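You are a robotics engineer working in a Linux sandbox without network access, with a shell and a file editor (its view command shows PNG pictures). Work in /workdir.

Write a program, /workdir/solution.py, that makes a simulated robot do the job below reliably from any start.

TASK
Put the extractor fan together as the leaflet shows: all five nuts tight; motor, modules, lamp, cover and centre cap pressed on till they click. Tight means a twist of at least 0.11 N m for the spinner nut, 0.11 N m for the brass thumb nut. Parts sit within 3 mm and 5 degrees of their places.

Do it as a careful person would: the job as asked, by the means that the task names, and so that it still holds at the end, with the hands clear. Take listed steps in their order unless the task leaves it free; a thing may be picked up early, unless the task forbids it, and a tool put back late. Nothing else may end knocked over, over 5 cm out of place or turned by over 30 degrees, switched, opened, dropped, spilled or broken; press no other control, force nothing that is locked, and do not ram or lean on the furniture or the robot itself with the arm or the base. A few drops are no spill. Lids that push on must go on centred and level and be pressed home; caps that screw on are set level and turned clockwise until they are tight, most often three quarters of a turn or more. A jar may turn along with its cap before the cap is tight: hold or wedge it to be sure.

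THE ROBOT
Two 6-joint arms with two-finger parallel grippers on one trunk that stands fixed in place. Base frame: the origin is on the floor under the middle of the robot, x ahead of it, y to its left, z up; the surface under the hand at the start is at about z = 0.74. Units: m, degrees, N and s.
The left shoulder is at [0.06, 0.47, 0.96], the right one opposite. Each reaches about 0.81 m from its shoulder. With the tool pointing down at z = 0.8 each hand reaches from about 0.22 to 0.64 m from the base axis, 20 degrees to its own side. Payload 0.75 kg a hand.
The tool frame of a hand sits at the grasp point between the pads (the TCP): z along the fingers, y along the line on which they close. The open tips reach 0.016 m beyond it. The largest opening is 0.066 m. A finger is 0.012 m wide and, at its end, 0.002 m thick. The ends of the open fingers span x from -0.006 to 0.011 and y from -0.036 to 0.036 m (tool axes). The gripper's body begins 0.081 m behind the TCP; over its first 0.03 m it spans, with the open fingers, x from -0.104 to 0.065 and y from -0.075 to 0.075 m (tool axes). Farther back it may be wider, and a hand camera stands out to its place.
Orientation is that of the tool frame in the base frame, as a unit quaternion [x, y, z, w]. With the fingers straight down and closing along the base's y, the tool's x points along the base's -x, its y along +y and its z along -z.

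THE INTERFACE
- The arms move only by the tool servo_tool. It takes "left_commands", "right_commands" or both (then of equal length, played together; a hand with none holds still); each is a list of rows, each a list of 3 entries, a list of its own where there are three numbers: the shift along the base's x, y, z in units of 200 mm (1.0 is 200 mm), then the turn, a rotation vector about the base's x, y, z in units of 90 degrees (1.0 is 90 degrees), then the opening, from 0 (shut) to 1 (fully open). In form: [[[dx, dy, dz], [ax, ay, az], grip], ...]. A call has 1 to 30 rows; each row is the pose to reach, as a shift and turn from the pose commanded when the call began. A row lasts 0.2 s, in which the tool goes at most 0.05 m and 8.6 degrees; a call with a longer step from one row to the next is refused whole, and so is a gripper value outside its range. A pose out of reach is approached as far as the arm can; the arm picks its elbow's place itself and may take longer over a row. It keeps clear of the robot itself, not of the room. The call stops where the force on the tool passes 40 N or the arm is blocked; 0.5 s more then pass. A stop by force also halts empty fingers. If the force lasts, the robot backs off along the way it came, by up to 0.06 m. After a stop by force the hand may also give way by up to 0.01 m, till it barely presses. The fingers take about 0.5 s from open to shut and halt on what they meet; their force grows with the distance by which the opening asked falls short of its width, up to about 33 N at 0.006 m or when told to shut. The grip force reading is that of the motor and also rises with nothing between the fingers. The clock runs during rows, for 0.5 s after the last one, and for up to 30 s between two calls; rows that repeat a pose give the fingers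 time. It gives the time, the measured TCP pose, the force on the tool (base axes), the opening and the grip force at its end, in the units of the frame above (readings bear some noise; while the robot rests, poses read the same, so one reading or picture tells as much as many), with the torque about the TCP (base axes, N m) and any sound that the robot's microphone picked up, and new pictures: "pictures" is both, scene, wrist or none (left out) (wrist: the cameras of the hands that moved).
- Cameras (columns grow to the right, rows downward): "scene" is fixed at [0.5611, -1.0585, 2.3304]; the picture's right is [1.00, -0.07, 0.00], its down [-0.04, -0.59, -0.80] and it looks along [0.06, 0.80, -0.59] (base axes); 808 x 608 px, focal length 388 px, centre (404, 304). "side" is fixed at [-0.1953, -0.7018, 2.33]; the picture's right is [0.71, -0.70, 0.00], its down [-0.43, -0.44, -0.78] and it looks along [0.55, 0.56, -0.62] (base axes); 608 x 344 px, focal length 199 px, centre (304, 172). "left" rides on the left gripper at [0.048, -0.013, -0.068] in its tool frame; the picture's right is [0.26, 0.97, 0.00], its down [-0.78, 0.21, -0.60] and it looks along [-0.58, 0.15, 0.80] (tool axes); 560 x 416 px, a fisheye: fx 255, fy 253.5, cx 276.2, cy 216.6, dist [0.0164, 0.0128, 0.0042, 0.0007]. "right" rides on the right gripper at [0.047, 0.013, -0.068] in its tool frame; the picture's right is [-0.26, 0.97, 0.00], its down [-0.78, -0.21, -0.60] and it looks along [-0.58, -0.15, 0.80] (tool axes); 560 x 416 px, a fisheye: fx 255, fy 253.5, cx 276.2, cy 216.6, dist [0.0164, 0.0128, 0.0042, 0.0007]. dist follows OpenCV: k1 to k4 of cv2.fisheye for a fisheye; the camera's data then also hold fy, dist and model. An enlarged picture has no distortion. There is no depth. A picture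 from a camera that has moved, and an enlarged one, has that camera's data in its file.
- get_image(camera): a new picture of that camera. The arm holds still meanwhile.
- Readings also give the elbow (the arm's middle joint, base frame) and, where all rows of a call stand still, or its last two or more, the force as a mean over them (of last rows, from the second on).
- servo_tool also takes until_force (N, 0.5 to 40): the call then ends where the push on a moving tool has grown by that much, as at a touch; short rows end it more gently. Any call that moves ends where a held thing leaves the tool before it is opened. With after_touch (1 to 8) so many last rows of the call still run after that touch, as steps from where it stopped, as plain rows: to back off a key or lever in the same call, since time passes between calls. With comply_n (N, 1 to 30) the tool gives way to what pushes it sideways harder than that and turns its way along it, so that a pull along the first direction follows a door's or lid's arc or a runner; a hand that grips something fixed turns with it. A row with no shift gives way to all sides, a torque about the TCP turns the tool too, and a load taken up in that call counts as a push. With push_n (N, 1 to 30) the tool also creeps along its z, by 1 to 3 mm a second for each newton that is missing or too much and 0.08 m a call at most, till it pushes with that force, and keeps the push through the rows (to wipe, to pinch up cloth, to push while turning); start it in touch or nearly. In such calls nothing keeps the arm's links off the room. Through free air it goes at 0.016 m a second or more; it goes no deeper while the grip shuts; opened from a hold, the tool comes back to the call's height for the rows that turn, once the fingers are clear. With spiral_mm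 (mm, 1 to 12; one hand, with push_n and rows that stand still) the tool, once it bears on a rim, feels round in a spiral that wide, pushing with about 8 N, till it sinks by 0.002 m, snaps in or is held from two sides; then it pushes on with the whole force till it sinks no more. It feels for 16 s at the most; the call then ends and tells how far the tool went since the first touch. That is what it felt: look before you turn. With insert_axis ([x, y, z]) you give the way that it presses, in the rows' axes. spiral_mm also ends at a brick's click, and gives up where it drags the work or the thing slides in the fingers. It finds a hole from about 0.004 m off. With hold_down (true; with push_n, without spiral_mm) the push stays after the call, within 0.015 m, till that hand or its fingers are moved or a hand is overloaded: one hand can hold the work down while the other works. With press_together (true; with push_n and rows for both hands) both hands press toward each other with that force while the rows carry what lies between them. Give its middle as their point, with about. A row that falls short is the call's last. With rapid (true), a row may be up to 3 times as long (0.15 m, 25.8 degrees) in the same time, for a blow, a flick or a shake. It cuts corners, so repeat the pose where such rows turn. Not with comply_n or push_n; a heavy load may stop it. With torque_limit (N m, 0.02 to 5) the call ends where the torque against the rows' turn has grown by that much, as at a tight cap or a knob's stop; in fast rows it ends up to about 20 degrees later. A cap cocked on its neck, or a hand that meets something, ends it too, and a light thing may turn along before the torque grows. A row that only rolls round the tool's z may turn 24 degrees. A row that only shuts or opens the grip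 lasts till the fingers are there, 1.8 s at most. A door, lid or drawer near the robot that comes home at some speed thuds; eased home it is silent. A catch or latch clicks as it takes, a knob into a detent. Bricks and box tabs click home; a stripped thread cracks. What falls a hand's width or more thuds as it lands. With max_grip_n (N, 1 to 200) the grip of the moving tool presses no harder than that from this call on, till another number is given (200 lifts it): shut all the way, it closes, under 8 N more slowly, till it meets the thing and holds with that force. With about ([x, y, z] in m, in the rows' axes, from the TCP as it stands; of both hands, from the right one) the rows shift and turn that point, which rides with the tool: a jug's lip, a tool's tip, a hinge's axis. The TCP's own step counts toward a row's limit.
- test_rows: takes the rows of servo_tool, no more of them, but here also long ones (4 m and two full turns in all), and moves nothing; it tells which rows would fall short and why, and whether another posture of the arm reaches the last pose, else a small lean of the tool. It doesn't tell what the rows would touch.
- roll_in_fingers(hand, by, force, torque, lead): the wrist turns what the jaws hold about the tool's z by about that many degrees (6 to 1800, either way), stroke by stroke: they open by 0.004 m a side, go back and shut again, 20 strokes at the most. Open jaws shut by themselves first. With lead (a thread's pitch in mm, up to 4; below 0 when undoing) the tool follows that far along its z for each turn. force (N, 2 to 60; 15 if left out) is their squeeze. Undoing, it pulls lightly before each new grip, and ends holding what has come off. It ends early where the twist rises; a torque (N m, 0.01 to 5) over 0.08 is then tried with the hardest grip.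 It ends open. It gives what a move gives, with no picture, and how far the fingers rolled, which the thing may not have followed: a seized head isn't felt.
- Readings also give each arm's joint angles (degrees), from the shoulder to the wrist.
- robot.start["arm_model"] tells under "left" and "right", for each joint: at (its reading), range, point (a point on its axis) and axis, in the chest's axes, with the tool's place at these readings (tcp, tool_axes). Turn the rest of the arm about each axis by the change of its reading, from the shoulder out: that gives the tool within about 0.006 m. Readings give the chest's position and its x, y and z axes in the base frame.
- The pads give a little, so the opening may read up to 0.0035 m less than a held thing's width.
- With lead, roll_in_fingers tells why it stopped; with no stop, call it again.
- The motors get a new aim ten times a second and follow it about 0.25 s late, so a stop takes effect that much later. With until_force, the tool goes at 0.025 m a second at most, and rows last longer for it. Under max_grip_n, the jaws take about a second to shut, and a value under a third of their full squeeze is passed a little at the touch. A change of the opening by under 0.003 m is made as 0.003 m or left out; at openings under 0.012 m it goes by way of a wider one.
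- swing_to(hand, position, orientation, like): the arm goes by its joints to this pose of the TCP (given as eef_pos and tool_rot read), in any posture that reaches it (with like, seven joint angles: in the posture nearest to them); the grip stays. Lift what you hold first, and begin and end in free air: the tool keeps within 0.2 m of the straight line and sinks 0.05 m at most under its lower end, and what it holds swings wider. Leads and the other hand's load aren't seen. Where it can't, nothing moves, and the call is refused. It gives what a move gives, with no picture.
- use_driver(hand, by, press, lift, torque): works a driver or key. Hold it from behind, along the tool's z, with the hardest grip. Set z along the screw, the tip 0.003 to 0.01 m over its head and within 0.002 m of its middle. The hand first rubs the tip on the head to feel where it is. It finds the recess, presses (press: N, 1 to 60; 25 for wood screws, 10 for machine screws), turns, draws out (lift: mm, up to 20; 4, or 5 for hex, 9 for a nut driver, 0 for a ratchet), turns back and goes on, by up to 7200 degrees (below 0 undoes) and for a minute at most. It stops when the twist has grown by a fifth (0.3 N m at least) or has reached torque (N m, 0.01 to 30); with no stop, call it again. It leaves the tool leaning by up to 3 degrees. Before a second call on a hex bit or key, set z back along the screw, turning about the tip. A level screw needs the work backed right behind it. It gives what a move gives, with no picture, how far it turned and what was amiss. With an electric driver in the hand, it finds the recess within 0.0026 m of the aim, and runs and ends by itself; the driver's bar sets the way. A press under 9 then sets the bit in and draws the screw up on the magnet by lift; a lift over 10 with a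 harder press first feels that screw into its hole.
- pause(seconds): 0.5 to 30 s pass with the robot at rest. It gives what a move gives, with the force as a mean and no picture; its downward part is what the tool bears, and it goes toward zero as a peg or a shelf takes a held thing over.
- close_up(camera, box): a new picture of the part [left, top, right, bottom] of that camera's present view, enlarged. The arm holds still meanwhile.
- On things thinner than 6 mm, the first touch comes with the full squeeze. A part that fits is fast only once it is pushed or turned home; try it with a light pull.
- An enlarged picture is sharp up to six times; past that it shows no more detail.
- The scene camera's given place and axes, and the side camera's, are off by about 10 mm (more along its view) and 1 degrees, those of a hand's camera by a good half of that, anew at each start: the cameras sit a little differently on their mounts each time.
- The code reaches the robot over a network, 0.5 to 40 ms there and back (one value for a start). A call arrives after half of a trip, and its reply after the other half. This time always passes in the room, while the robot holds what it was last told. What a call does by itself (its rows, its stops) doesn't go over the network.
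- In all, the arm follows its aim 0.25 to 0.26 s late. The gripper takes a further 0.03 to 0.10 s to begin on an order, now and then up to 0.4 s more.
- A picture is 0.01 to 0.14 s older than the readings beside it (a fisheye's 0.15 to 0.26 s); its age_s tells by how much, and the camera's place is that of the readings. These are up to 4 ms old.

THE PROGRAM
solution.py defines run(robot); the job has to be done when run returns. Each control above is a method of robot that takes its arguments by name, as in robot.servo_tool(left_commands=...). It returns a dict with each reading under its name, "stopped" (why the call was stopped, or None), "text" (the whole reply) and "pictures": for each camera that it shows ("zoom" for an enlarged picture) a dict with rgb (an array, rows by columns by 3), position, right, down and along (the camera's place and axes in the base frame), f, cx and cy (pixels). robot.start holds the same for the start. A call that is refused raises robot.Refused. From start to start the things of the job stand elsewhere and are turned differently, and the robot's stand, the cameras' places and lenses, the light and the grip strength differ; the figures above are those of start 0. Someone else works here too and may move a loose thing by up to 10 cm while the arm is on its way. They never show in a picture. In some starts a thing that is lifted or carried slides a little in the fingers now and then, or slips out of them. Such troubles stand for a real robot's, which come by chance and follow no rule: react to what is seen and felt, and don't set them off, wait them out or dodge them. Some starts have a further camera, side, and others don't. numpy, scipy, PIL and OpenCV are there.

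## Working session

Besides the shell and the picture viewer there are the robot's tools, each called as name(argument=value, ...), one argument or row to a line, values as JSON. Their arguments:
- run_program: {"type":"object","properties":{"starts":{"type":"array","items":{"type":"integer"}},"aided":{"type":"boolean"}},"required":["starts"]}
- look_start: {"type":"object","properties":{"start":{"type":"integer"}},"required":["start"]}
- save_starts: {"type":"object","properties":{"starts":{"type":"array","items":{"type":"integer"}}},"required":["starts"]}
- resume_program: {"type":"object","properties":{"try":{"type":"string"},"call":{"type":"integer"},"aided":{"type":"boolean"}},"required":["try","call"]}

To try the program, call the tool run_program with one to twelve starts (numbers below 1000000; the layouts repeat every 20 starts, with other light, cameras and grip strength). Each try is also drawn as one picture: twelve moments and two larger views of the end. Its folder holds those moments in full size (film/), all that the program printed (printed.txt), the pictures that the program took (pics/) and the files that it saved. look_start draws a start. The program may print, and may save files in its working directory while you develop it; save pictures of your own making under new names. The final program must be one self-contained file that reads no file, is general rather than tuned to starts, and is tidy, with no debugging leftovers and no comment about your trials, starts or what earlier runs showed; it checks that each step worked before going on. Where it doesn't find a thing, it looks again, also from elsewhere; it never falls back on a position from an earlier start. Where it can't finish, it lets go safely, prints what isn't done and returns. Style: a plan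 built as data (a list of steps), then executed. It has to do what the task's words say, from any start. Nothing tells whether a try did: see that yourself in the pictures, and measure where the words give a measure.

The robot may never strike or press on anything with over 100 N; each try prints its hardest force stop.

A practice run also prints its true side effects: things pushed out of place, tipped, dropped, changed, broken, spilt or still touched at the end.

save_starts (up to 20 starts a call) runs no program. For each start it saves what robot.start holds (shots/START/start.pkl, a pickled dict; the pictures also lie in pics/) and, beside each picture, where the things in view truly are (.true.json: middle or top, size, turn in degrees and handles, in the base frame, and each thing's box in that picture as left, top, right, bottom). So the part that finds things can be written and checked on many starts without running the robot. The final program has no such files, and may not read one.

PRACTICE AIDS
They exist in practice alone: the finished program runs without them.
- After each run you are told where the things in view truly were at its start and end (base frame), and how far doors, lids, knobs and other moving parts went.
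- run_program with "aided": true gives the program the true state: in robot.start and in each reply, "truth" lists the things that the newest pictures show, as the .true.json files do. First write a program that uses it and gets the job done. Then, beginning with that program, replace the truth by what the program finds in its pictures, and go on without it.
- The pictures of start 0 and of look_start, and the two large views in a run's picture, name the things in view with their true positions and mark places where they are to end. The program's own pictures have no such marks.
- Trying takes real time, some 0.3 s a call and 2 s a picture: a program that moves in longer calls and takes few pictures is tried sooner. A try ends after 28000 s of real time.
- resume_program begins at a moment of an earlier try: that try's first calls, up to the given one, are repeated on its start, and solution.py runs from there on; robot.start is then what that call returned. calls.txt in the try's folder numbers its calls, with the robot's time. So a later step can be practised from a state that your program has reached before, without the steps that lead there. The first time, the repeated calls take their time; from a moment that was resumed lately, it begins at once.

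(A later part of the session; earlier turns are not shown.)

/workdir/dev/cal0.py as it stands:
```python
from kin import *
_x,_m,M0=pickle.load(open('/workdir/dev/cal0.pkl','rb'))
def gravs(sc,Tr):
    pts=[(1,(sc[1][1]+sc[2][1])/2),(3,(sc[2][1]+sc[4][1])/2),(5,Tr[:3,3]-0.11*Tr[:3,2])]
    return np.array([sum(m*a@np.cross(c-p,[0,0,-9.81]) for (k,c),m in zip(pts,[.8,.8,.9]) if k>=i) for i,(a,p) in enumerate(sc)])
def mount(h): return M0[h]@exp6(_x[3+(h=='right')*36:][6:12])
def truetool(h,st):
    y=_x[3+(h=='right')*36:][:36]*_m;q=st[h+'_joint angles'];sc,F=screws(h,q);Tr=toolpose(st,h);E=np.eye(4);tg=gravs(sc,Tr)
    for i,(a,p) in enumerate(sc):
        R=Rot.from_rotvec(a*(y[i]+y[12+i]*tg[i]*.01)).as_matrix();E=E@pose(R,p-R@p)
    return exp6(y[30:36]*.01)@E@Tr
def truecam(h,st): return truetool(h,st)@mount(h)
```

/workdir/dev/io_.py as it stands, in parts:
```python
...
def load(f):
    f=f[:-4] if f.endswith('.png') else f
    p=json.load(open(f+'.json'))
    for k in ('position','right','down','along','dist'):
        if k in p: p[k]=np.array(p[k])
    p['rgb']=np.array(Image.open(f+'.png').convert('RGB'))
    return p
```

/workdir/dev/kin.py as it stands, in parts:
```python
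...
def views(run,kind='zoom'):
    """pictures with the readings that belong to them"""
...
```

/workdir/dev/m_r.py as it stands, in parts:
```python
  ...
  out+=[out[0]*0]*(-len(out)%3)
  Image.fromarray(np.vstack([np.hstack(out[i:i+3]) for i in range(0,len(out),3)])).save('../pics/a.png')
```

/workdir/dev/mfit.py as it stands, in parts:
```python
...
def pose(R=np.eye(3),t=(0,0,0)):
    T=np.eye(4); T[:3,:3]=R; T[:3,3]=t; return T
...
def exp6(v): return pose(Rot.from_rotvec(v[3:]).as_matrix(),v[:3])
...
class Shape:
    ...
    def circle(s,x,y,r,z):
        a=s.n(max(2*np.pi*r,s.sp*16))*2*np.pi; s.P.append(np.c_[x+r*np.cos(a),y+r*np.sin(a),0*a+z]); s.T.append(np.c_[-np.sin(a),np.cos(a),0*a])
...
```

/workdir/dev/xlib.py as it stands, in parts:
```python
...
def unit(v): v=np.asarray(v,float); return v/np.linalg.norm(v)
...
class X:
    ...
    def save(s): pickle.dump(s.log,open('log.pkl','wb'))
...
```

View /workdir/pics/a.png

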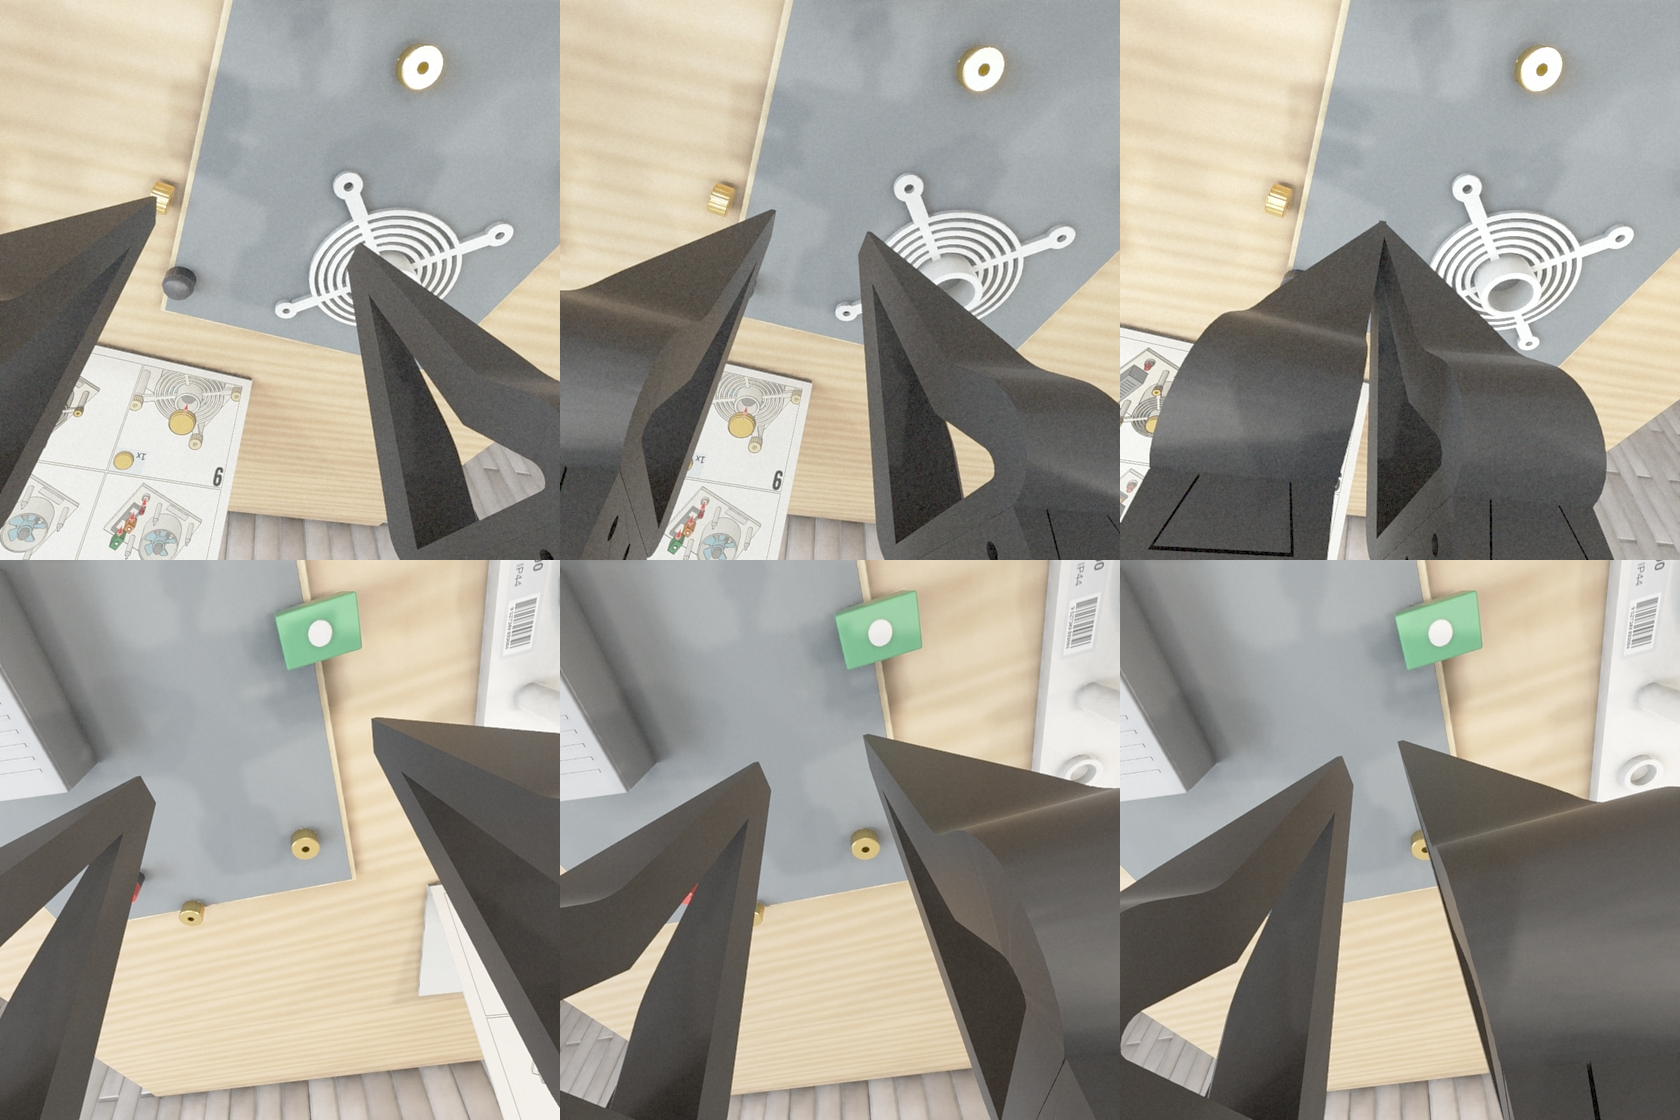

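```bash
cd /workdir/dev; cat > m_f.py <<'E'
from cal0 import *
def data(run):
    out=[]
    for f,h,st,_ in views(run):
        p=load(f);p['h']=h;p['w']=st[h+'_grip_width']*1000;p['st']=st;out.append(p)
    return out
D=[data(f'../runs/010_start{k}') for k in range(3)]
def tri(obs):
    A=np.zeros((3,3));b=np.zeros(3)
    for p,sg,uv in obs:
        M=mm(mount(p['h']));d=M[:3,:3]@unit([(uv[0]+.5-p['cx'])/p['f'],(uv[1]+.5-p['cy'])/p['f'],1]);o=M[:3,3]-[0,sg*p['w']/2,0]
        Q=np.eye(3)-np.outer(d,d);A+=Q;b+=Q@o
    return np.linalg.solve(A,b)
if __name__=='__main__':
    d=D[0];print(mm(mount('left')),mm(mount('right')))
    print(tri([(d[5],-1,(138,216)),(d[7],-1,(198,202)),(d[8],-1,(222,196))]),tri([(d[5],-1,(155,243)),(d[7],-1,(210,231)),(d[8],-1,(233,225))]))
    print(tri([(d[5],1,(372,158)),(d[7],1,(304,175)),(d[8],1,(279,181))]))
    print(tri([(d[0],1,(361,243)),(d[2],1,(307,231))]),tri([(d[0],-1,(155,197)),(d[2],-1,(215,210))]))
E
python3 m_f.py
```

```text
[[  0.2532  -0.7786  -0.5742  61.5369]
 [  0.9674   0.2007   0.1545 -11.5157]
 [ -0.005   -0.5946   0.804  -72.9334]
 [  0.       0.       0.       1.    ]] [[ -0.273   -0.7783  -0.5655  44.3085]
 [  0.962   -0.2209  -0.1603  16.793 ]
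 [ -0.0001  -0.5878   0.809  -65.5068]
 [  0.       0.       0.       1.    ]]
[ 9.7443  1.4024 13.3821] [-0.8102  0.4972 15.1199]
[ 7.8366  0.9038 16.7539]
[11.3267 -1.3579 10.3178] [ 9.3557  0.0285 13.9933]
```

```bash
cd /workdir/dev; cat > m_g.py <<'E'
from m_f import *
from scipy.ndimage import distance_transform_edt as edt, map_coordinates, binary_fill_holes
ZB=-25
def verts(s):
    xa,xc,t,Xa,Xc,yi,Yo=s
    return np.array([[xa,0,16],[xa,t,16],[xc,t,16],[xc,0,16],[Xa,yi,ZB],[Xa,Yo,ZB],[Xc,Yo,ZB],[Xc,yi,ZB]])
for d in D:
    for p in d:
        g=cv2.GaussianBlur(p['rgb'].astype(np.float32).mean(2),(0,0),.6);fg=np.median(g[g<np.percentile(g,25)])
        big=cv2.resize(g,None,fx=3,fy=3,interpolation=cv2.INTER_CUBIC);m=big<fg+38
        m=cv2.morphologyEx(m.astype(np.uint8),cv2.MORPH_OPEN,np.ones((3,3)))>0;m[-1]=1;m=binary_fill_holes(m)
        p['sd']=((edt(~m)-edt(m))/3).astype(np.float32)
def sil(p,M,s):
    out=[]
    for sg in(1,-1):
        V=(verts(s)+[0,p['w']/2,0])*[1,sg,1];uv=pc(p,app(inv(M),V));hu=cv2.convexHull(uv.astype(np.float32),returnPoints=False).ravel()
        out+=[(sg,a,b) for a,b in zip(hu,np.roll(hu,1)) if min(a,b)<4]
    return out
def pts(p,M,s,E):
    o=[]
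    for sg,a,b in E:
        V=(verts(s)+[0,p['w']/2,0])*[1,sg,1];t=np.linspace(.04,.96,3 if max(a,b)<4 else 12)[:,None];o.append(V[a]+t*(V[b]-V[a]))
    return pc(p,app(inv(M),np.vstack(o)))
G=[(k,h) for k in range(3) for h in('left','right')]
def M(x,i): return pose(t=x[7+6*i:][:3])@mm(M0[G[i][1]])@exp6(np.r_[0,0,0,x[7+6*i:][3:6]/100])
x=np.r_[8,-1,1.5,10,-10,1,18,np.zeros(36)];x[7:10]=[11,1,-2];x[13:16]=[-4,4,2]
P=[(i,p) for i,(k,h) in enumerate(G) for p in D[k] if p['h']==h and p['w']>5]
for fs in (30,15,8,4,2,1,1,.5,.5):
    E=[sil(p,M(x,i),x[:7]) for i,p in P]
    def res(x):
        r=[map_coordinates(p['sd'],((pts(p,M(x,i),x[:7],e)+.5)*3-.5)[:,::-1].T,order=1,mode='nearest') for (i,p),e in zip(P,E)]
        return np.r_[np.concatenate(r),(x[7:].reshape(6,6)/([12]*3+[1.5]*3)).ravel()]
    x=least_squares(res,x,loss='cauchy',f_scale=fs,max_nfev=12,diff_step=None,x_scale=1).x
print(np.median(abs(res(x))),x[:7].round(2));print(x[7:].reshape(6,6).round(2))
ims=[]
for (i,p),e in list(zip(P,E))[0:24:4]:
    im=(255*(p['rgb']/255.)**.55).astype(np.uint8)
    for u in pts(p,M(x,i),x[:7],e): cv2.circle(im,tuple(np.rint(u*16).astype(int)),24,(255,0,255),-1,cv2.LINE_AA,4)
    ims.append(im[100:])
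Image.fromarray(np.vstack([np.hstack(ims[:3]),np.hstack(ims[3:])])).save('../pics/a.png');pickle.dump(x,open('/tmp/fx.pkl','wb'))
E
rm -f ../pics/a.png; time python3 m_g.py
```

```text
0.38045452535152435 [  7.98  -1.41   1.64  16.71 -15.83   4.14  18.73]
[[13.6   1.03 -4.69  0.67  0.22  0.11]
 [-2.7   2.87  1.42  0.92  0.34  0.03]
 [-1.75  1.65  6.98 -0.37 -0.52 -0.06]
 [ 0.29  3.11 -5.09  0.57 -0.52 -0.06]
 [-6.22 -3.9   0.06 -0.73 -1.43 -0.52]
 [ 2.57  5.26 -4.07  0.74  1.06  1.91]]
real	0m29.816s
user	0m38.578s
sys	0m1.227s
```

View /workdir/pics/a.png

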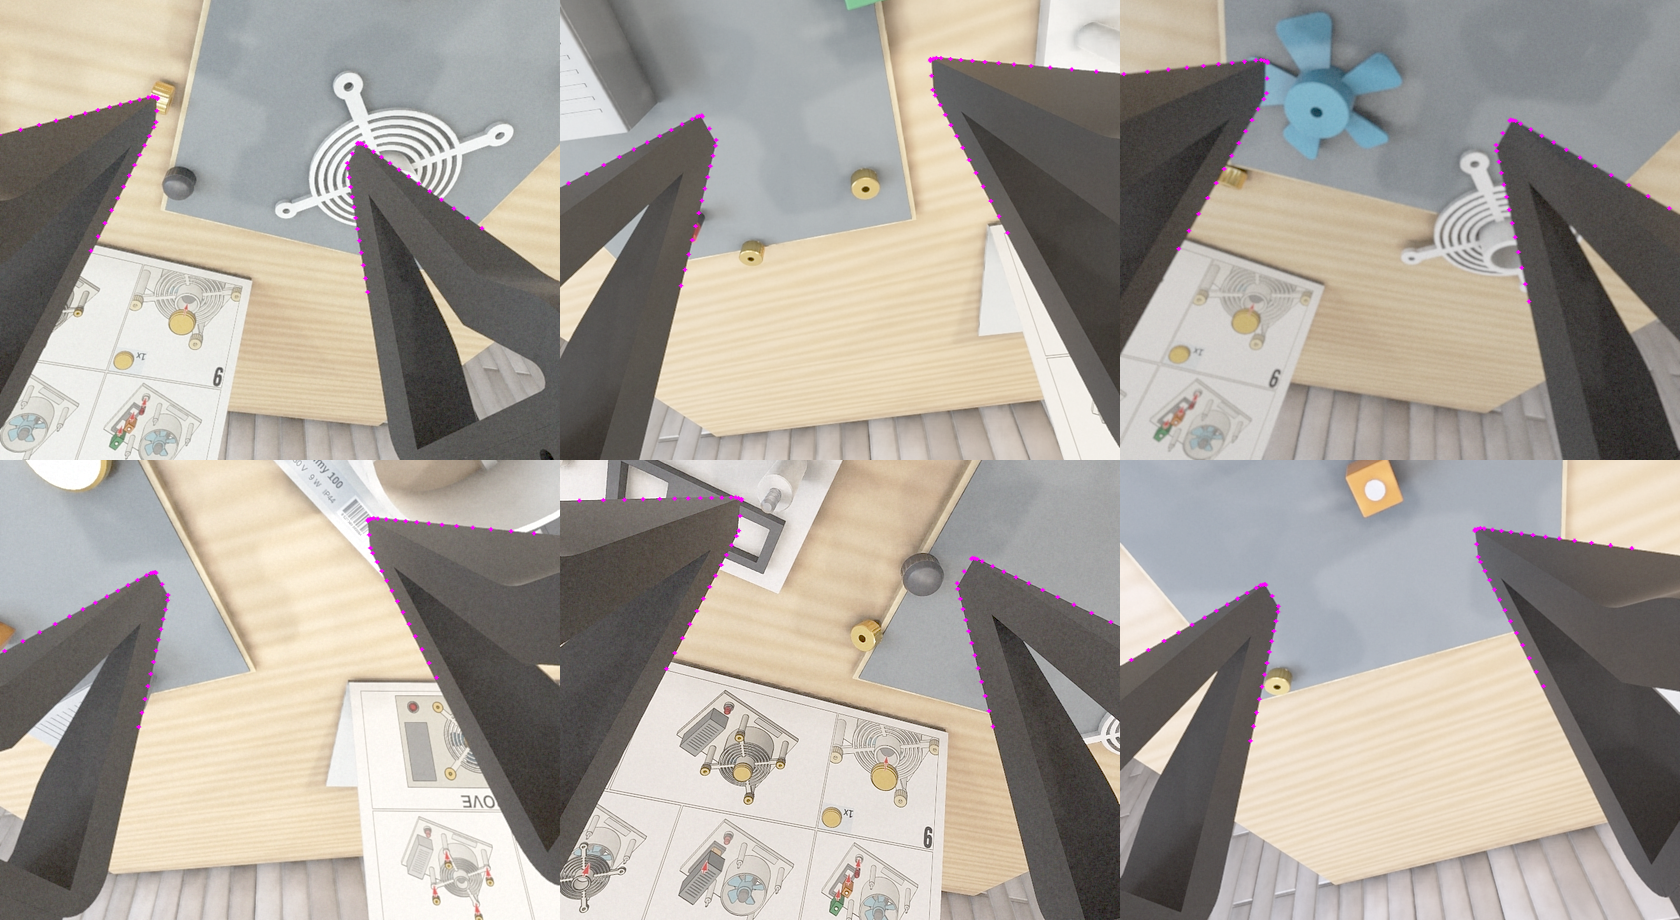

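```bash
mkdir -p /workdir/src; cd /workdir/src; cat > s1_geometry.py <<'E'
"""Puts the extractor fan together.

The hand cameras are calibrated on the fingers and on the housing. Every thing is found by
matching an edge model of it, is measured again in the fingers and against its place before it
goes in, and is checked there afterwards. Lengths are in mm, angles in radians, and a pose is a
4 x 4 matrix in the base frame unless said otherwise.
"""
from dataclasses import dataclass
from functools import lru_cache

import cv2
import numpy as np
from scipy.spatial.transform import Rotation

DEG = np.pi / 180
TABLE = 740.0
BOARD_THICKNESS = 9.0


class Trouble(Exception):
    """An action did not work out; it may be tried again."""


# ---------------------------------------------------------------------------------- geometry

def move(x=0.0, y=0.0, z=0.0):
    """Translation; arrays give a stack of poses."""
    offset = np.stack(np.broadcast_arrays(x, y, z), -1)
    pose = np.tile(np.eye(4), offset.shape[:-1] + (1, 1))
    pose[..., :3, 3] = offset
    return pose


def turn(axis, angle):
    """Rotation about "x", "y" or "z"; an array gives a stack of poses."""
    i, j = {"x": (1, 2), "y": (2, 0), "z": (0, 1)}[axis]
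    pose = np.tile(np.eye(4), np.shape(angle) + (1, 1))
    pose[..., i, i] = pose[..., j, j] = np.cos(angle)
    pose[..., j, i] = np.sin(angle)
    pose[..., i, j] = -np.sin(angle)
    return pose


def from_vector(vector):
    """Pose from a shift and a rotation vector."""
    vector = np.asarray(vector, float)
    pose = move(*np.moveaxis(vector[..., :3], -1, 0))
    pose[..., :3, :3] = Rotation.from_rotvec(vector[..., 3:]).as_matrix()
    return pose


def to_vector(pose):
    return np.concatenate([pose[..., :3, 3], Rotation.from_matrix(pose[..., :3, :3]).as_rotvec()], -1)


inverse = np.linalg.inv


def apply(pose, points):
    return points @ np.swapaxes(pose[..., :3, :3], -1, -2) + pose[..., None, :3, 3]


def unit(vector):
    vector = np.asarray(vector, float)
    return vector / np.maximum(np.linalg.norm(vector, axis=-1, keepdims=True), 1e-12)


def length(vector):
    return np.linalg.norm(vector, axis=-1)


def lean(pose):
    """Angle between a pose's z axis and the vertical."""
    return np.arccos(np.clip(pose[..., 2, 2], -1, 1))


def heading(pose):
    return np.arctan2(pose[..., 1, 0] - pose[..., 0, 1], pose[..., 0, 0] + pose[..., 1, 1])


def levelled(pose):
    return move(*pose[:3, 3]) @ turn("z", heading(pose))


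def wrapped(angle, period=2 * np.pi):
    return (angle + period / 2) % period - period / 2


def around(count, period=2 * np.pi):
    return np.arange(count) * period / count


def spread(low, high, step):
    """Evenly spaced values from low to high, both included, no farther apart than step."""
    return np.linspace(low, high, int(np.ceil(abs(high - low) / step)) + 1)


def lattice(*axes):
    return np.stack(np.meshgrid(*axes, indexing="ij"), -1).reshape(-1, len(axes))


def products(first, second):
    """Every pose of one stack times every pose of another."""
    return (first.reshape(-1, 1, 4, 4) @ second.reshape(1, -1, 4, 4)).reshape(-1, 4, 4)


DOWN = turn("y", np.pi)


E
cat > s2_models.py <<'E'
# ------------------------------------------------------------------------------------ shapes

class Shape:
    """The edges that a thing shows, the solids that hide edges, and points all over its skin."""

    FACES = ((0, 1, 3), (4, 5, 7), (0, 1, 5), (2, 3, 7), (0, 2, 6), (1, 3, 7))
    EDGES = [(i, i | bit) for bit in (1, 2, 4) for i in range(8) if not i & bit]

    def __init__(self, spacing):
        self.spacing = spacing
        self.edges = np.zeros((0, 6))       # point, direction
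        self.flanks = np.zeros((0, 5))      # axis x and y, radius, height, slope
        self.planes = np.zeros((0, 6, 4))   # the six faces of each block
        self.tubes = np.zeros((0, 6))       # axis x and y, inner and outer radius, bottom, top
        self.skin = np.zeros((0, 3))

    def _stations(self, span, least):
        count = max(least, int(span / self.spacing))
        return (np.arange(count) + 0.5) / count

    def line(self, start, end):
        start, end = np.array(start, float), np.array(end, float)
        points = start + self._stations(length(end - start), 2)[:, None] * (end - start)
        self.edges = np.r_[self.edges, np.c_[points, np.tile(unit(end - start), (len(points), 1))]]

    def polygon(self, corners):
        for start, end in zip(corners, np.roll(corners, 1, 0)):
            self.line(start, end)

    def rectangle(self, x, y, width, depth, z):
        self.polygon(np.array([[-1, -1, 0], [1, -1, 0], [1, 1, 0], [-1, 1, 0]]) * [width / 2, depth / 2, 0] + [x, y, z])

    def circle(self, radius, z, x=0.0, y=0.0):
        angle = 2 * np.pi * self._stations(2 * np.pi * radius, 12)
        cos, sin, zero = np.cos(angle), np.sin(angle), 0 * angle
        self.edges = np.r_[self.edges, np.c_[x + radius * cos, y + radius * sin, z + zero, -sin, cos, zero]]

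    def flank(self, low, high, x=0.0, y=0.0):
        """The side of a cylinder or cone between two (radius, height) pairs."""
        span = np.subtract(high, low, dtype=float)
        profile = low + self._stations(1.5 * length(span), 2)[:, None] * span
        one = np.ones(len(profile))
        self.flanks = np.r_[self.flanks, np.c_[x * one, y * one, profile, span[0] / span[1] * one]]

    def tube(self, inner, outer, bottom, top, x=0.0, y=0.0):
        """A solid ring, or a solid cylinder if inner is 0."""
        self.tubes = np.r_[self.tubes, [[x, y, inner, outer, bottom, top]]]
        profile = np.r_[lattice(spread(inner, outer, 1.8), [bottom, top]), lattice([outer], spread(bottom, top, 1.8))]
        angle = around(int(3.5 * outer) + 4)
        radius, z = profile[:, :1], profile[:, 1:] + 0 * angle
        points = np.stack([x + radius * np.cos(angle), y + radius * np.sin(angle), z], -1)
        self.skin = np.r_[self.skin, points.reshape(-1, 3)]

    def block(self, corners, edged=False):
        """A convex solid with eight corners in the order that lattice gives them."""
        corners = np.asarray(corners, float)
        a, b, c = (corners[list(index)] for index in zip(*self.FACES))
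        normal = unit(np.cross(b - a, c - a))
        normal *= np.sign(((a - corners.mean(0)) * normal).sum(1))[:, None]
        self.planes = np.r_[self.planes, [np.c_[normal, -(normal * a).sum(1)]]]
        cube = corners.reshape(2, 2, 2, 3)
        steps = [spread(0, 1, self.spacing / max(length(np.diff(cube, axis=k)).max(), 1e-3)) for k in range(3)]
        shares = np.concatenate([lattice(*[[0, 1] if k == face else steps[k] for k in range(3)]) for face in range(3)])
        weights = np.prod(np.abs(1 - lattice([0, 1], [0, 1], [0, 1]) - shares[:, None]), axis=2)
        self.skin = np.r_[self.skin, weights @ corners]
        for i, j in self.EDGES if edged else ():
            self.line(corners[i], corners[j])

    def box(self, x, y, z, edged=False):
        self.block(lattice(x, y, z), edged)

    def lathe(self, profile, bore=0.0, x=0.0, y=0.0):
        """A turned body whose outer corners are the (radius, height) pairs, from the bottom up."""
        for radius, z in profile:
            self.circle(radius, z, x, y)
        for low, high in zip(profile, profile[1:]):
            if high[1] > low[1]:
                self.tube(bore, min(low[0], high[0]), low[1] - 0.3, high[1] + 0.3, x, y)
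            if high[1] - low[1] > 2.1:
                self.flank(low, high, x, y)

    def outline(self, eye):
        """Points and directions of all edges, with the flanks as they show from eye."""
        x, y, radius, z, slope = self.flanks.T
        cosine = (radius + slope * (eye[2] - z)) / np.maximum(np.hypot(eye[0] - x, eye[1] - y), 1e-6)
        found = [self.edges]
        for side in (-1, 1):
            angle = np.arctan2(eye[1] - y, eye[0] - x) + side * np.arccos(np.clip(cosine, -1, 1))
            cos, sin = np.cos(angle), np.sin(angle)
            rows = np.c_[x + radius * cos, y + radius * sin, z, unit(np.c_[slope * cos, slope * sin, 1 + 0 * z])]
            found.append(rows[np.abs(cosine) < 1])
        return np.concatenate(found)

    def hides(self, points, eye, slack=0.35):
        """Which points cannot be seen from eye; the solids count as thinner by slack."""
        ray = eye - points + 1e-7
        hidden = np.zeros(len(points), bool)
        if len(self.planes):
            normals, offsets = self.planes[..., :3].reshape(-1, 3).T, self.planes[..., 3].ravel()
            rate = (ray @ normals).reshape(len(points), len(self.planes), 6)
            crossing = -(points @ normals + offsets + slack).reshape(rate.shape) / rate
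            enter = np.where(rate < 0, crossing, 0).max(2)
            hidden |= (np.maximum(enter, 0) < np.minimum(np.where(rate > 0, crossing, 1).min(2), 1)).any(1)
        if len(self.tubes):
            x, y, inner, outer, bottom, top = self.tubes.T
            dx, dy, dz = ray.T[..., None]
            px, py, pz = points[:, :1] - x, points[:, 1:2] - y, points[:, 2:]
            square = dx * dx + dy * dy
            nearest = -(px * dx + py * dy) / square
            miss = nearest ** 2 - (px * px + py * py) / square
            outside = np.sqrt(np.maximum(miss + (outer - slack) ** 2 / square, 0))
            inside = np.sqrt(np.maximum(miss + (inner + slack) ** 2 * (inner > 0) / square, 0))
            low, high = (bottom + slack - pz) / dz, (top - slack - pz) / dz
            enter = np.maximum(np.maximum(np.minimum(low, high), nearest - outside), 0)
            leave = np.minimum(np.minimum(np.maximum(low, high), nearest + outside), 1)
            hidden |= ((enter < leave) & ((enter < nearest - inside) | (leave > nearest + inside))).any(1)
        return hidden


DUCT_X = -30.0
SOCKET_X = 76.0
PLATE_TOP = 10.0
DUCT_TOP = 64.0
STUDS = [(DUCT_X + x, y) for x in (-58.0, 58.0) for y in (-58.0, 58.0)]


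def housing_shape():
    shape = Shape(2.5)
    shape.box((-108, 108), (-80, 80), (0, PLATE_TOP), edged=True)
    shape.lathe([(53.4, PLATE_TOP), (53.4, DUCT_TOP)], 49.9, DUCT_X)
    shape.circle(49.9, DUCT_TOP, DUCT_X)
    for x, y, inner, outer, top in ((DUCT_X, 0, 20.3, 23.8, 19.7), (SOCKET_X, -58, 7.3, 10.6, 17.3)):
        shape.tube(inner, outer, PLATE_TOP, top, x, y)
        shape.flank((outer, PLATE_TOP), (outer, top), x, y)
        for radius, z in ((inner, top), (outer, top), (inner, PLATE_TOP)):
            shape.circle(radius, z, x, y)
    shape.circle(10.6, PLATE_TOP, SOCKET_X, -58)
    for x, y in STUDS:
        shape.lathe([(6.95, PLATE_TOP), (6.95, DUCT_TOP), (2.5, DUCT_TOP), (2.5, 77.5)], 0, x, y)
    top = 17.7
    for z in (PLATE_TOP, top):
        for y, width, depth in ((20, 34.6, 91.8), (42, 23.4, 35.3), (-8, 23.4, 23.4)):
            shape.rectangle(SOCKET_X, y, width, depth, z)
    for y in ((-25.9, -19.7), (3.7, 24.35), (59.65, 65.9)):
        shape.box((SOCKET_X - 17.3, SOCKET_X + 17.3), y, (PLATE_TOP - 1, top))
    for x in ((-17.3, -11.7), (11.7, 17.3)):
        shape.box(np.add(x, SOCKET_X), (-25.9, 65.9), (PLATE_TOP - 1, top))
    return shape


def turned_shape(profile, bore=0.0, rims=()):
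    shape = Shape(1.2)
    shape.lathe(profile, bore)
    for radius, z in rims:
        shape.circle(radius, z)
    return shape


def module_shape(depth):
    shape = Shape(1.5)
    shape.box((-10.9, 10.9), (-depth / 2, depth / 2), (0.1, 27.8), edged=True)
    shape.tube(0, 5, 27, 29.6)
    shape.circle(5, 29.6)
    return shape


def cover_shape():
    shape = Shape(2.0)
    shape.box((-21, 21), (-49.5, 49.5), (0, 35.7), edged=True)
    return shape


def impeller_shape():
    shape = turned_shape([(17, 0), (17, 24)], 3.35, [(3.35, 24), (3.35, 0)])
    for angle in around(5):
        blade = turn("z", angle) @ move(z=9.2) @ turn("x", 23.5 * DEG)
        for side in (-1, 1):
            shape.line(*apply(blade, np.array([[17, 7.4 * side, 0], [38, 13.3 * side, 0]])))
        shape.line(*apply(blade, np.array([[44.1, -8, 0], [44.1, 8, 0]])))
        corners = np.r_[lattice([15], [-6.5, 6.5], [-2, 0]), lattice([44], [-13, 13], [-2, 0])]
        shape.block(apply(blade, corners))
    return shape


def grille_shape():
    shape = Shape(2.0)
    shape.lathe([(17.9, 4), (17.9, 24)], 14.7)
    shape.circle(14.7, 24)
    shape.tube(14.7, 56.8, 0, 3)
    shape.circle(56.8, 3.3)
    for angle in around(4) + np.pi / 4:
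        x, y, _ = apply(turn("z", angle), np.array([[82.0, 0, 0]]))[0]
        shape.tube(3.1, 9, 0, 4, x, y)
        for radius, z in ((9, 4), (3.1, 4), (9, 0)):
            shape.circle(radius, z, x, y)
        shape.block(apply(turn("z", angle), lattice([55, 75], [-5, 5], [0, 4])))
        for side in (-5, 5):
            shape.line(*apply(turn("z", angle), np.array([[58, side, 4], [73, side, 4]])))
    return shape


def board_shape():
    shape = Shape(4.0)
    shape.box((-135, 135), (-150, 150), (0, BOARD_THICKNESS), edged=True)
    return shape


FINGERTIP = 16.0


def finger_wedge(opening, side):
    tip = lattice([FINGERTIP], [-1.4, 8.0], [0, 1.65])
    root = lattice([-25], [-15.8, 16.7], [4.1, 18.7])
    return (np.r_[tip, root][:, [1, 2, 0]] + [0, opening / 2, 0]) * [1, side, 1]


@lru_cache(maxsize=None)
def fingers_shape(opening):
    """Both fingers in the tool frame."""
    shape = Shape(2.0)
    for side in (-1, 1):
        wedge = finger_wedge(opening, side)
        shape.block(wedge)
        for i, j in Shape.EDGES:
            if i < 4:
                shape.line(wedge[i], wedge[j])
        rows = [wedge[4:]] + [lattice([-width, width], side * (opening / 2 + np.array([4, 36])), [z])
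                              for width, z in ((20, -42), (22, -81))]
        for near, far in zip(rows, rows[1:]):
            shape.block(np.r_[near, far])
    return shape


HOUSING = housing_shape()
BOARD = board_shape()


E
cat > s3_vision.py <<'E'
# ------------------------------------------------------------------------------------ vision

class View:
    """An enlarged picture of a hand camera, with the camera's pose and what blocks its sight."""

    def __init__(self, picture, pose, screens):
        self.focal = float(picture["f"])
        self.centre = np.array([picture["cx"], picture["cy"]]) - 0.5
        self.rgb = np.ascontiguousarray(picture["rgb"][..., :3])
        self.size = np.array(self.rgb.shape[1::-1])
        self.lab = cv2.GaussianBlur(cv2.cvtColor(self.rgb.astype(np.float32) / 255, cv2.COLOR_RGB2Lab), (0, 0), 0.9)
        self.pose = pose
        self.screens = screens
        self._fields = {}

    def pixels(self, points):
        """Pixels of points given in the camera's frame."""
        return self.centre + self.focal * points[..., :2] / np.maximum(points[..., 2:], 1.0)

    def project(self, points):
        return self.pixels(apply(inverse(self.pose), points))

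    def cast(self, pixels, height):
        """Where the rays through pixels reach a height."""
        rays = np.c_[(pixels - self.centre) / self.focal, np.ones(len(pixels))] @ self.pose[:3, :3].T
        return self.pose[:3, 3] + rays * ((height - self.pose[2, 3]) / np.minimum(rays[:, 2], -0.05))[:, None]

    def shows(self, points):
        """Which points lie in the picture and behind none of its screens."""
        pixels = self.project(points)
        seen = ((pixels > 3) & (pixels < self.size - 4)).all(1)
        for shape, pose in self.screens:
            local = inverse(pose)
            seen[seen] = ~shape.hides(apply(local, points[seen]), (local @ self.pose)[:3, 3], slack=-0.5)
        return seen

    def edges(self, shape, pose, screened=True):
        """The edge points of a shape that can be seen: in its own frame, as pixels, and their normals."""
        relative = inverse(self.pose) @ pose
        eye = inverse(relative)[:3, 3]
        outline = shape.outline(eye)
        outline = outline[~shape.hides(outline[:, :3], eye)]
        if screened:
            outline = outline[self.shows(apply(pose, outline[:, :3]))]
        pixels = self.pixels(apply(relative, outline[:, :3]))
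        along = unit(self.pixels(apply(relative, outline[:, :3] + 0.05 * outline[:, 3:])) - pixels)
        return outline[:, :3], pixels, along[:, ::-1] * [-1, 1]

    def seek(self, pixels, normals, reach):
        """Distance along each normal to the likeliest edge in the picture, and its strength from 0 to 1."""
        step = max(0.5, reach / 16)
        offsets = np.arange(-np.ceil(reach / step) - 2, np.ceil(reach / step) + 3) * step
        profile = 0
        for aside in (-2, -1, 0, 1, 2):
            at = (pixels + aside * normals[:, ::-1] * [1, -1])[:, None] + offsets[:, None] * normals[:, None]
            profile += cv2.remap(self.lab, at.astype(np.float32), None, cv2.INTER_LINEAR, borderMode=cv2.BORDER_REPLICATE)
        slope = length(profile[:, 2:] - profile[:, :-2]) / 5
        before, middle, after = slope[:, :-2], slope[:, 1:-1], slope[:, 2:]
        strength = ((middle >= before) & (middle > after) & (middle > 0.5)) * (middle / (middle + 2)) ** 2
        best = (np.arange(len(pixels)), (strength * np.exp(-1.4 * (offsets[2:-2] / reach) ** 2)).argmax(1))
        peak = (before - after)[best] / np.minimum(2 * (before + after - 2 * middle)[best], -1e-6)
        return offsets[2:-2][best[1]] + step * np.clip(peak, -0.5, 0.5), strength[best]

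    def field(self, level):
        """Edge directions as doubled-angle vectors, on a grid 2 ** level times coarser and with an empty rim."""
        if level not in self._fields:
            lab = self.lab
            for _ in range(level):
                lab = cv2.pyrDown(lab)
            gx, gy = cv2.Sobel(lab, cv2.CV_32F, 1, 0) / 8, cv2.Sobel(lab, cv2.CV_32F, 0, 1) / 8
            field = np.dstack([(gx * gx - gy * gy).sum(2), 2 * (gx * gy).sum(2)])
            field = cv2.GaussianBlur(field / (length(field)[..., None] + 4), (0, 0), 1.0)
            field[[0, -1]] = field[:, [0, -1]] = 0
            self._fields[level] = field
        return self._fields[level]

    def scale(self, point):
        """Pixels per mm at a point."""
        return self.focal / max((inverse(self.pose) @ np.r_[point, 1])[2], 20.0)


@dataclass
class Match:
    """A fitted pose, the share of its edges that the pictures show, and how sharply they fix it."""
    pose: np.ndarray
    score: float
    information: np.ndarray


def sweep(view, shape, poses, offsets, step, keep, samples=90):
    """The best few of all poses, each shifted by all offsets (step apart), by a rough comparison of edges."""
    level = int(np.clip(round(np.log2(step * view.scale(poses[0][:3, 3]) / 1.7)), 0, 4))
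    field = view.field(level)
    height, width = field.shape[:2]
    field = field.reshape(-1, 2)
    to_camera = inverse(view.pose)
    shifts = (offsets @ to_camera[:3, :3].T).astype(np.float32)
    focal, (cx, cy) = np.float32(view.focal / 2 ** level), (view.centre / 2 ** level + 0.5).astype(np.float32)
    found = []
    for pose in poses:
        points, _, normals = view.edges(shape, pose, screened=False)
        some = spread(0, len(points) - 1, max(1, len(points) / samples)).astype(int)
        x, y, z = apply(to_camera @ pose, points[some]).astype(np.float32).T[:, None] + shifts.T[..., None]
        zoom = focal / np.maximum(z, 20)
        cells = np.clip(y * zoom + cy, 0, height - 1).astype(np.int32) * width
        cells += np.clip(x * zoom + cx, 0, width - 1).astype(np.int32)
        nx, ny = normals[some].T
        wanted = np.c_[nx * nx - ny * ny, 2 * nx * ny].astype(np.float32).ravel()
        scores = field.take(cells, 0).reshape(len(shifts), -1) @ wanted / len(some)
        found.append((scores.max(), move(*offsets[scores.argmax()]) @ pose))
    return [pose for _, pose in sorted(found, key=lambda entry: -entry[0])[:keep]]


def fit(views, shape, pose, reach, prior=None):
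    """Pulls a shape onto the edges within reach (mm). A prior is a pose and six spreads in its frame."""
    damping = np.diag([0.02] * 3 + [10.0] * 3)
    widest = max(view.scale(pose[:3, 3]) for view in views) * reach
    ranges = [widest * 0.7 ** k for k in range(20) if widest * 0.7 ** k > 2.5] + [2.5, 2.0]
    for pixels_off in ranges:
        rows = []
        for view in views:
            points, pixels, normals = view.edges(shape, pose)
            if len(points) < 6:
                continue
            offset, strength = view.seek(pixels, normals, pixels_off)
            relative = inverse(view.pose) @ pose
            depth = apply(relative, points)[:, 2:]
            slope = np.c_[view.focal * normals, -((pixels - view.centre) * normals).sum(1)] / depth @ relative[:3, :3]
            rows.append(np.c_[slope, np.cross(points, slope), offset, strength])
        if not rows:
            return Match(pose, 0.0, damping)
        rows = np.concatenate(rows)
        jacobian, offset, strength = rows[:, :6], rows[:, 6], rows[:, 7]
        stiffness, pull = np.zeros((6, 6)), np.zeros(6)
        if prior is not None:
            stiffness = np.diag(1 / np.square(prior[1]))
            pull = stiffness @ to_vector(inverse(pose) @ prior[0])
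        change = np.zeros(6)
        for _ in range(4):
            weight = strength / (1 + ((offset - jacobian @ change) / (0.28 * pixels_off)) ** 2)
            information = jacobian.T @ (jacobian * weight[:, None])
            change = np.linalg.solve(information + stiffness + damping, jacobian.T @ (weight * offset) + pull)
        pose = pose @ from_vector(change)
    agreement = np.sqrt(strength) * np.exp(-0.5 * (offset - jacobian @ change) ** 2)
    return Match(pose, agreement.sum() / max(len(agreement), 30), information)


def best_fit(views, shape, poses, reach, prior=None):
    return max((fit(views, shape, pose, reach, prior) for pose in poses), key=lambda match: match.score)


def disc(radius, step, heights=(0.0,)):
    """Offsets that fill a level circle."""
    side = np.arange(-(radius // step), radius // step + 1) * step
    offsets = lattice(side, side, heights)
    return offsets[length(offsets[:, :2]) <= radius + 1e-6]


E
cat > s4_arm.py <<'E'
# -------------------------------------------------------------------------------------- arms

UPPER_ARM, ELBOW_SET, FOREARM, HAND = 300.0, 60.0, 300.0, 199.8
JOINT_LOW = np.array([-120, -80, 30, -150, 16, -168]) * DEG
JOINT_HIGH = np.array([120, 66, 160, 150, 121, 168]) * DEG
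WIDEST = 66.0


def forward(joints):
    """Pose of the tool in the shoulder's frame."""
    waist, shoulder, elbow, forearm, wrist, roll = np.moveaxis(joints, -1, 0)
    return (turn("z", waist) @ turn("y", shoulder) @ move(ELBOW_SET, 0, UPPER_ARM) @ turn("y", elbow)
            @ move(z=FOREARM) @ turn("z", forearm) @ turn("y", wrist) @ turn("z", roll) @ move(z=HAND))


def backward(pose):
    """Joint angles for a tool pose in the shoulder's frame; out of reach gives a straight elbow."""
    x, y, z = np.moveaxis(pose[..., :3, 3] - HAND * pose[..., :3, 2], -1, 0)
    upper, skew = np.hypot(UPPER_ARM, ELBOW_SET), np.arctan2(ELBOW_SET, UPPER_ARM)
    bend = np.arccos(np.clip((x * x + y * y + z * z - upper ** 2 - FOREARM ** 2) / (2 * upper * FOREARM), -1, 1))
    slant = np.arctan2(np.hypot(x, y), z) - np.arctan2(FOREARM * np.sin(bend), upper + FOREARM * np.cos(bend))
    waist = np.arctan2(y, x)
    hand = turn("y", -slant - bend) @ turn("z", -waist) @ pose
    return np.stack([waist, slant - skew, bend + skew, np.arctan2(hand[..., 1, 2], hand[..., 0, 2]),
                     lean(hand), np.arctan2(hand[..., 2, 1], -hand[..., 2, 0])], -1)


def strain(joints):
    """How awkward a posture is: 0 well inside the joints' ranges, infinite outside them."""
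    room = np.minimum(joints - JOINT_LOW, JOINT_HIGH - joints) / DEG
    return np.where(room.min(-1) < 0, np.inf, np.square(np.clip(1 - room / 20, 0, 1)).sum(-1))


class Arm:
    """One arm with its gripper and camera; all poses are true ones, as far as they are calibrated."""

    BAND = np.array([0.2, 1.05, 0.6, 0.25, 0.5, 0.3]) * DEG
    SAG = np.array([0.0, -0.25, -0.9, 0.0, 0.0, 0.0]) * DEG

    def __init__(self, link, name):
        self.link, self.name = link, name
        self.side = 1 if name == "left" else -1
        start = link.readings
        self.shoulder = move(*1000 * np.add(start["arm_model"][name]["point"][1], start["chest position"]))
        picture = start["pictures"][name]
        self.lens = np.array([picture["f"], picture["cx"], picture["cy"]])
        self.frame = np.array(picture["rgb"].shape[1::-1])
        camera = move(*1000 * np.array(picture["position"]))
        axes = np.array([picture["right"], picture["down"], picture["along"]]).T
        camera[:3, :3] = Rotation.from_matrix(axes).as_matrix()
        self.given_mount = inverse(self.read_pose()) @ camera
        self.errors = np.zeros(18)      # joint offsets, error of the shoulder's pose, error of the camera's mount
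        self.band = self.BAND.copy()    # half the play that friction leaves each joint
        self.sag = self.SAG.copy()      # command minus angle in the middle of that play
        self.trend = np.zeros(6)        # the way that each joint last moved
        self.aim = self.joints() + self.sag
        self.grip = WIDEST
        self.load = None                # the part in the fingers and its pose in the tool frame

    def reading(self, name):
        return self.link.readings[f"{self.name}_{name}"]

    def read_pose(self):
        pose = move(*1000 * np.array(self.reading("eef_pos")))
        pose[:3, :3] = Rotation.from_quat(self.reading("tool_rot")).as_matrix()
        return pose

    def joints(self):
        return backward(inverse(self.shoulder) @ self.read_pose())

    def width(self):
        return 1000 * self.reading("grip_width")

    def tool(self, joints=None, errors=None):
        joints = self.joints() if joints is None else joints
        errors = self.errors if errors is None else errors
        return self.shoulder @ from_vector(errors[6:12]) @ forward(joints + errors[:6])

    def mount(self, errors=None):
        return self.given_mount @ from_vector((self.errors if errors is None else errors)[12:])

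    def solve(self, poses):
        return backward(inverse(self.shoulder @ from_vector(self.errors[6:12])) @ poses) - self.errors[:6]

    def straight(self, start, end, step):
        """Joint angles along a straight line of the tool, without its start."""
        twist = to_vector(inverse(start) @ end)
        shares = np.linspace(0, 1, int(max(length(twist[:3]) / step, length(twist[3:]) / (4 * DEG))) + 2)[1:]
        return self.solve(start @ from_vector(shares[:, None] * twist))

    def follow(self, path, rest=2, **options):
        """Drives through joint angles, leading each joint by its friction. Returns why it stopped early, if it did."""
        before, trend, aims = self.joints(), self.trend, []
        for joints, previous in zip(path, np.r_[[before], path]):
            trend = np.where(np.abs(joints - previous) > 0.012 * DEG, np.sign(joints - previous), trend)
            aims.append(joints + self.sag + trend * self.band)
        stopped = self._send(aims, rest, options)
        after = self.joints()
        if stopped:
            self.lose_aim(np.sign(after - before))
        else:
            self._learn(before if len(path) < 2 else path[-2], before, after, trend)
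        return stopped

    def _learn(self, recent, before, after, trend):
        """Keeps the model of the joints' play in step with where they came to rest."""
        lead = self.aim - after
        moved = (np.abs(after - before) > 0.02 * DEG) & ((after - recent) * trend > 0)
        self.sag = np.where(moved, lead - trend * self.band, np.clip(self.sag, lead - self.band, lead + self.band))
        self.trend = np.where(moved, trend, np.clip((lead - self.sag) / self.band, -1, 1))

    def lose_aim(self, trend=0.0):
        """Guesses the commanded pose anew after the robot has changed it by itself."""
        self.trend = trend + np.zeros(6)
        self.sag = self.SAG.copy()
        self.aim = self.joints() + self.sag + self.trend * self.band

    def _send(self, aims, rest, options):
        steps = []
        for start, end in zip([self.aim] + aims, aims):
            ends = forward(np.array([start, end]))
            twist = to_vector(inverse(ends[0]) @ ends[1])
            count = int(max(length(twist[:3]) / 44, length(twist[3:]) / (7.6 * DEG))) + 1
            steps += list(np.linspace(start, end, count + 1)[1:])
        steps += steps[-1:] * rest
        for batch in np.array_split(steps, int(np.ceil(len(steps) / 30))):
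            origin, poses = forward(self.aim), forward(batch)
            shifts = (poses[:, :3, 3] - origin[:3, 3]) / 200
            turns = to_vector(poses @ inverse(origin))[:, 3:] / (90 * DEG)
            rows = [[a.tolist(), b.tolist(), self.grip / WIDEST] for a, b in zip(shifts, turns)]
            reply = self.link.call("servo_tool", **{f"{self.name}_commands": rows}, **options)
            self.aim = batch[-1]
            if reply["stopped"] or "out of reach" in reply["text"]:
                return reply["stopped"] or "out of reach"
        return None

    def set_grip(self, width, rest=2, **options):
        self.grip = float(np.clip(width, 0, WIDEST))
        self._send([self.aim], rest, options)

    def look(self, point, radius):
        """A view that takes in a ball around a point."""
        tool = self.tool()
        camera = tool @ self.mount()
        x, y, z = (inverse(camera) @ np.r_[point, 1])[:3]
        focal, centre = self.lens[0], self.lens[1:]
        middle = centre + unit([x, y]) * focal * np.arctan2(np.hypot(x, y), z)
        half = np.clip(focal * np.arctan2(radius, length([x, y, z])), 36, 170)
        middle = np.clip(middle, half, self.frame - half)
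        reply = self.link.call("close_up", camera=self.name, box=np.r_[middle - half, middle + half].tolist())
        return View(reply["pictures"]["zoom"], camera, [(fingers_shape(round(self.width())), tool)])


class Link:
    """The calls to the robot, with its latest readings."""

    def __init__(self, robot):
        self.robot = robot
        self.readings = dict(robot.start)

    def call(self, name, **arguments):
        try:
            reply = getattr(self.robot, name)(**arguments)
        except self.robot.Refused as refusal:
            raise Trouble(f"{name} was refused: {refusal}") from refusal
        self.readings.update({key: value for key, value in reply.items() if key != "pictures"})
        return reply


E
cd /workdir; cat > dev/b.sh <<'E'
#!/bin/bash
# build: library into dev/lib.py, and solution.py = library + given dev scripts
cd /workdir; cat src/s[0-9]*.py > dev/lib.py; cat dev/lib.py "$@" > solution.py; python3 -m py_compile solution.py
E
chmod +x dev/b.sh; cat src/s[0-9]*.py > dev/lib.py; cd dev; time python3 - <<'E'
from lib import *
import pickle
np.set_printoptions(precision=2,suppress=True,linewidth=200)
class R: pass
for k in (0,3):
    r=R(); r.start=pickle.load(open(f'/workdir/shots/{k}/start.pkl','rb')); L=Link(r)
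    for h in('left','right'):
        a=Arm(L,h); print(a.joints()/DEG, a.reading('joint angles'), a.given_mount[:3,3], abs(a.tool()-a.read_pose()).max())
print(len(HOUSING.edges),len(HOUSING.skin))
E
```

```text
[-61.66  25.35  53.38   0.08 102.14 -61.53] [61.6, 25.4, 0.0, 53.3, 0.0, 102.2, 61.5] [ 46.09 -12.93 -68.81] 5.684341886080802e-14
[59.75  8.09 77.65  0.01 94.93 59.75] [59.7, 8.3, 0.0, 77.4, 0.0, 95.0, 59.6] [ 46.6   12.23 -67.35] 5.684341886080802e-14
[-41.21   9.61  80.21  -0.04  90.75 -40.98] [41.1, 9.7, 0.0, 80.1, 0.1, 90.8, 40.9] [ 45.9  -13.57 -68.92] 2.2737367544323206e-13
[51.96 17.45 80.23 -0.08 82.98 51.97] [52.0, 17.7, 0.0, 80.0, 0.0, 83.1, 51.9] [ 46.5   12.03 -66.65] 5.684341886080802e-14
1850 29855
real	0m0.529s
user	0m0.576s
sys	0m0.053s
```

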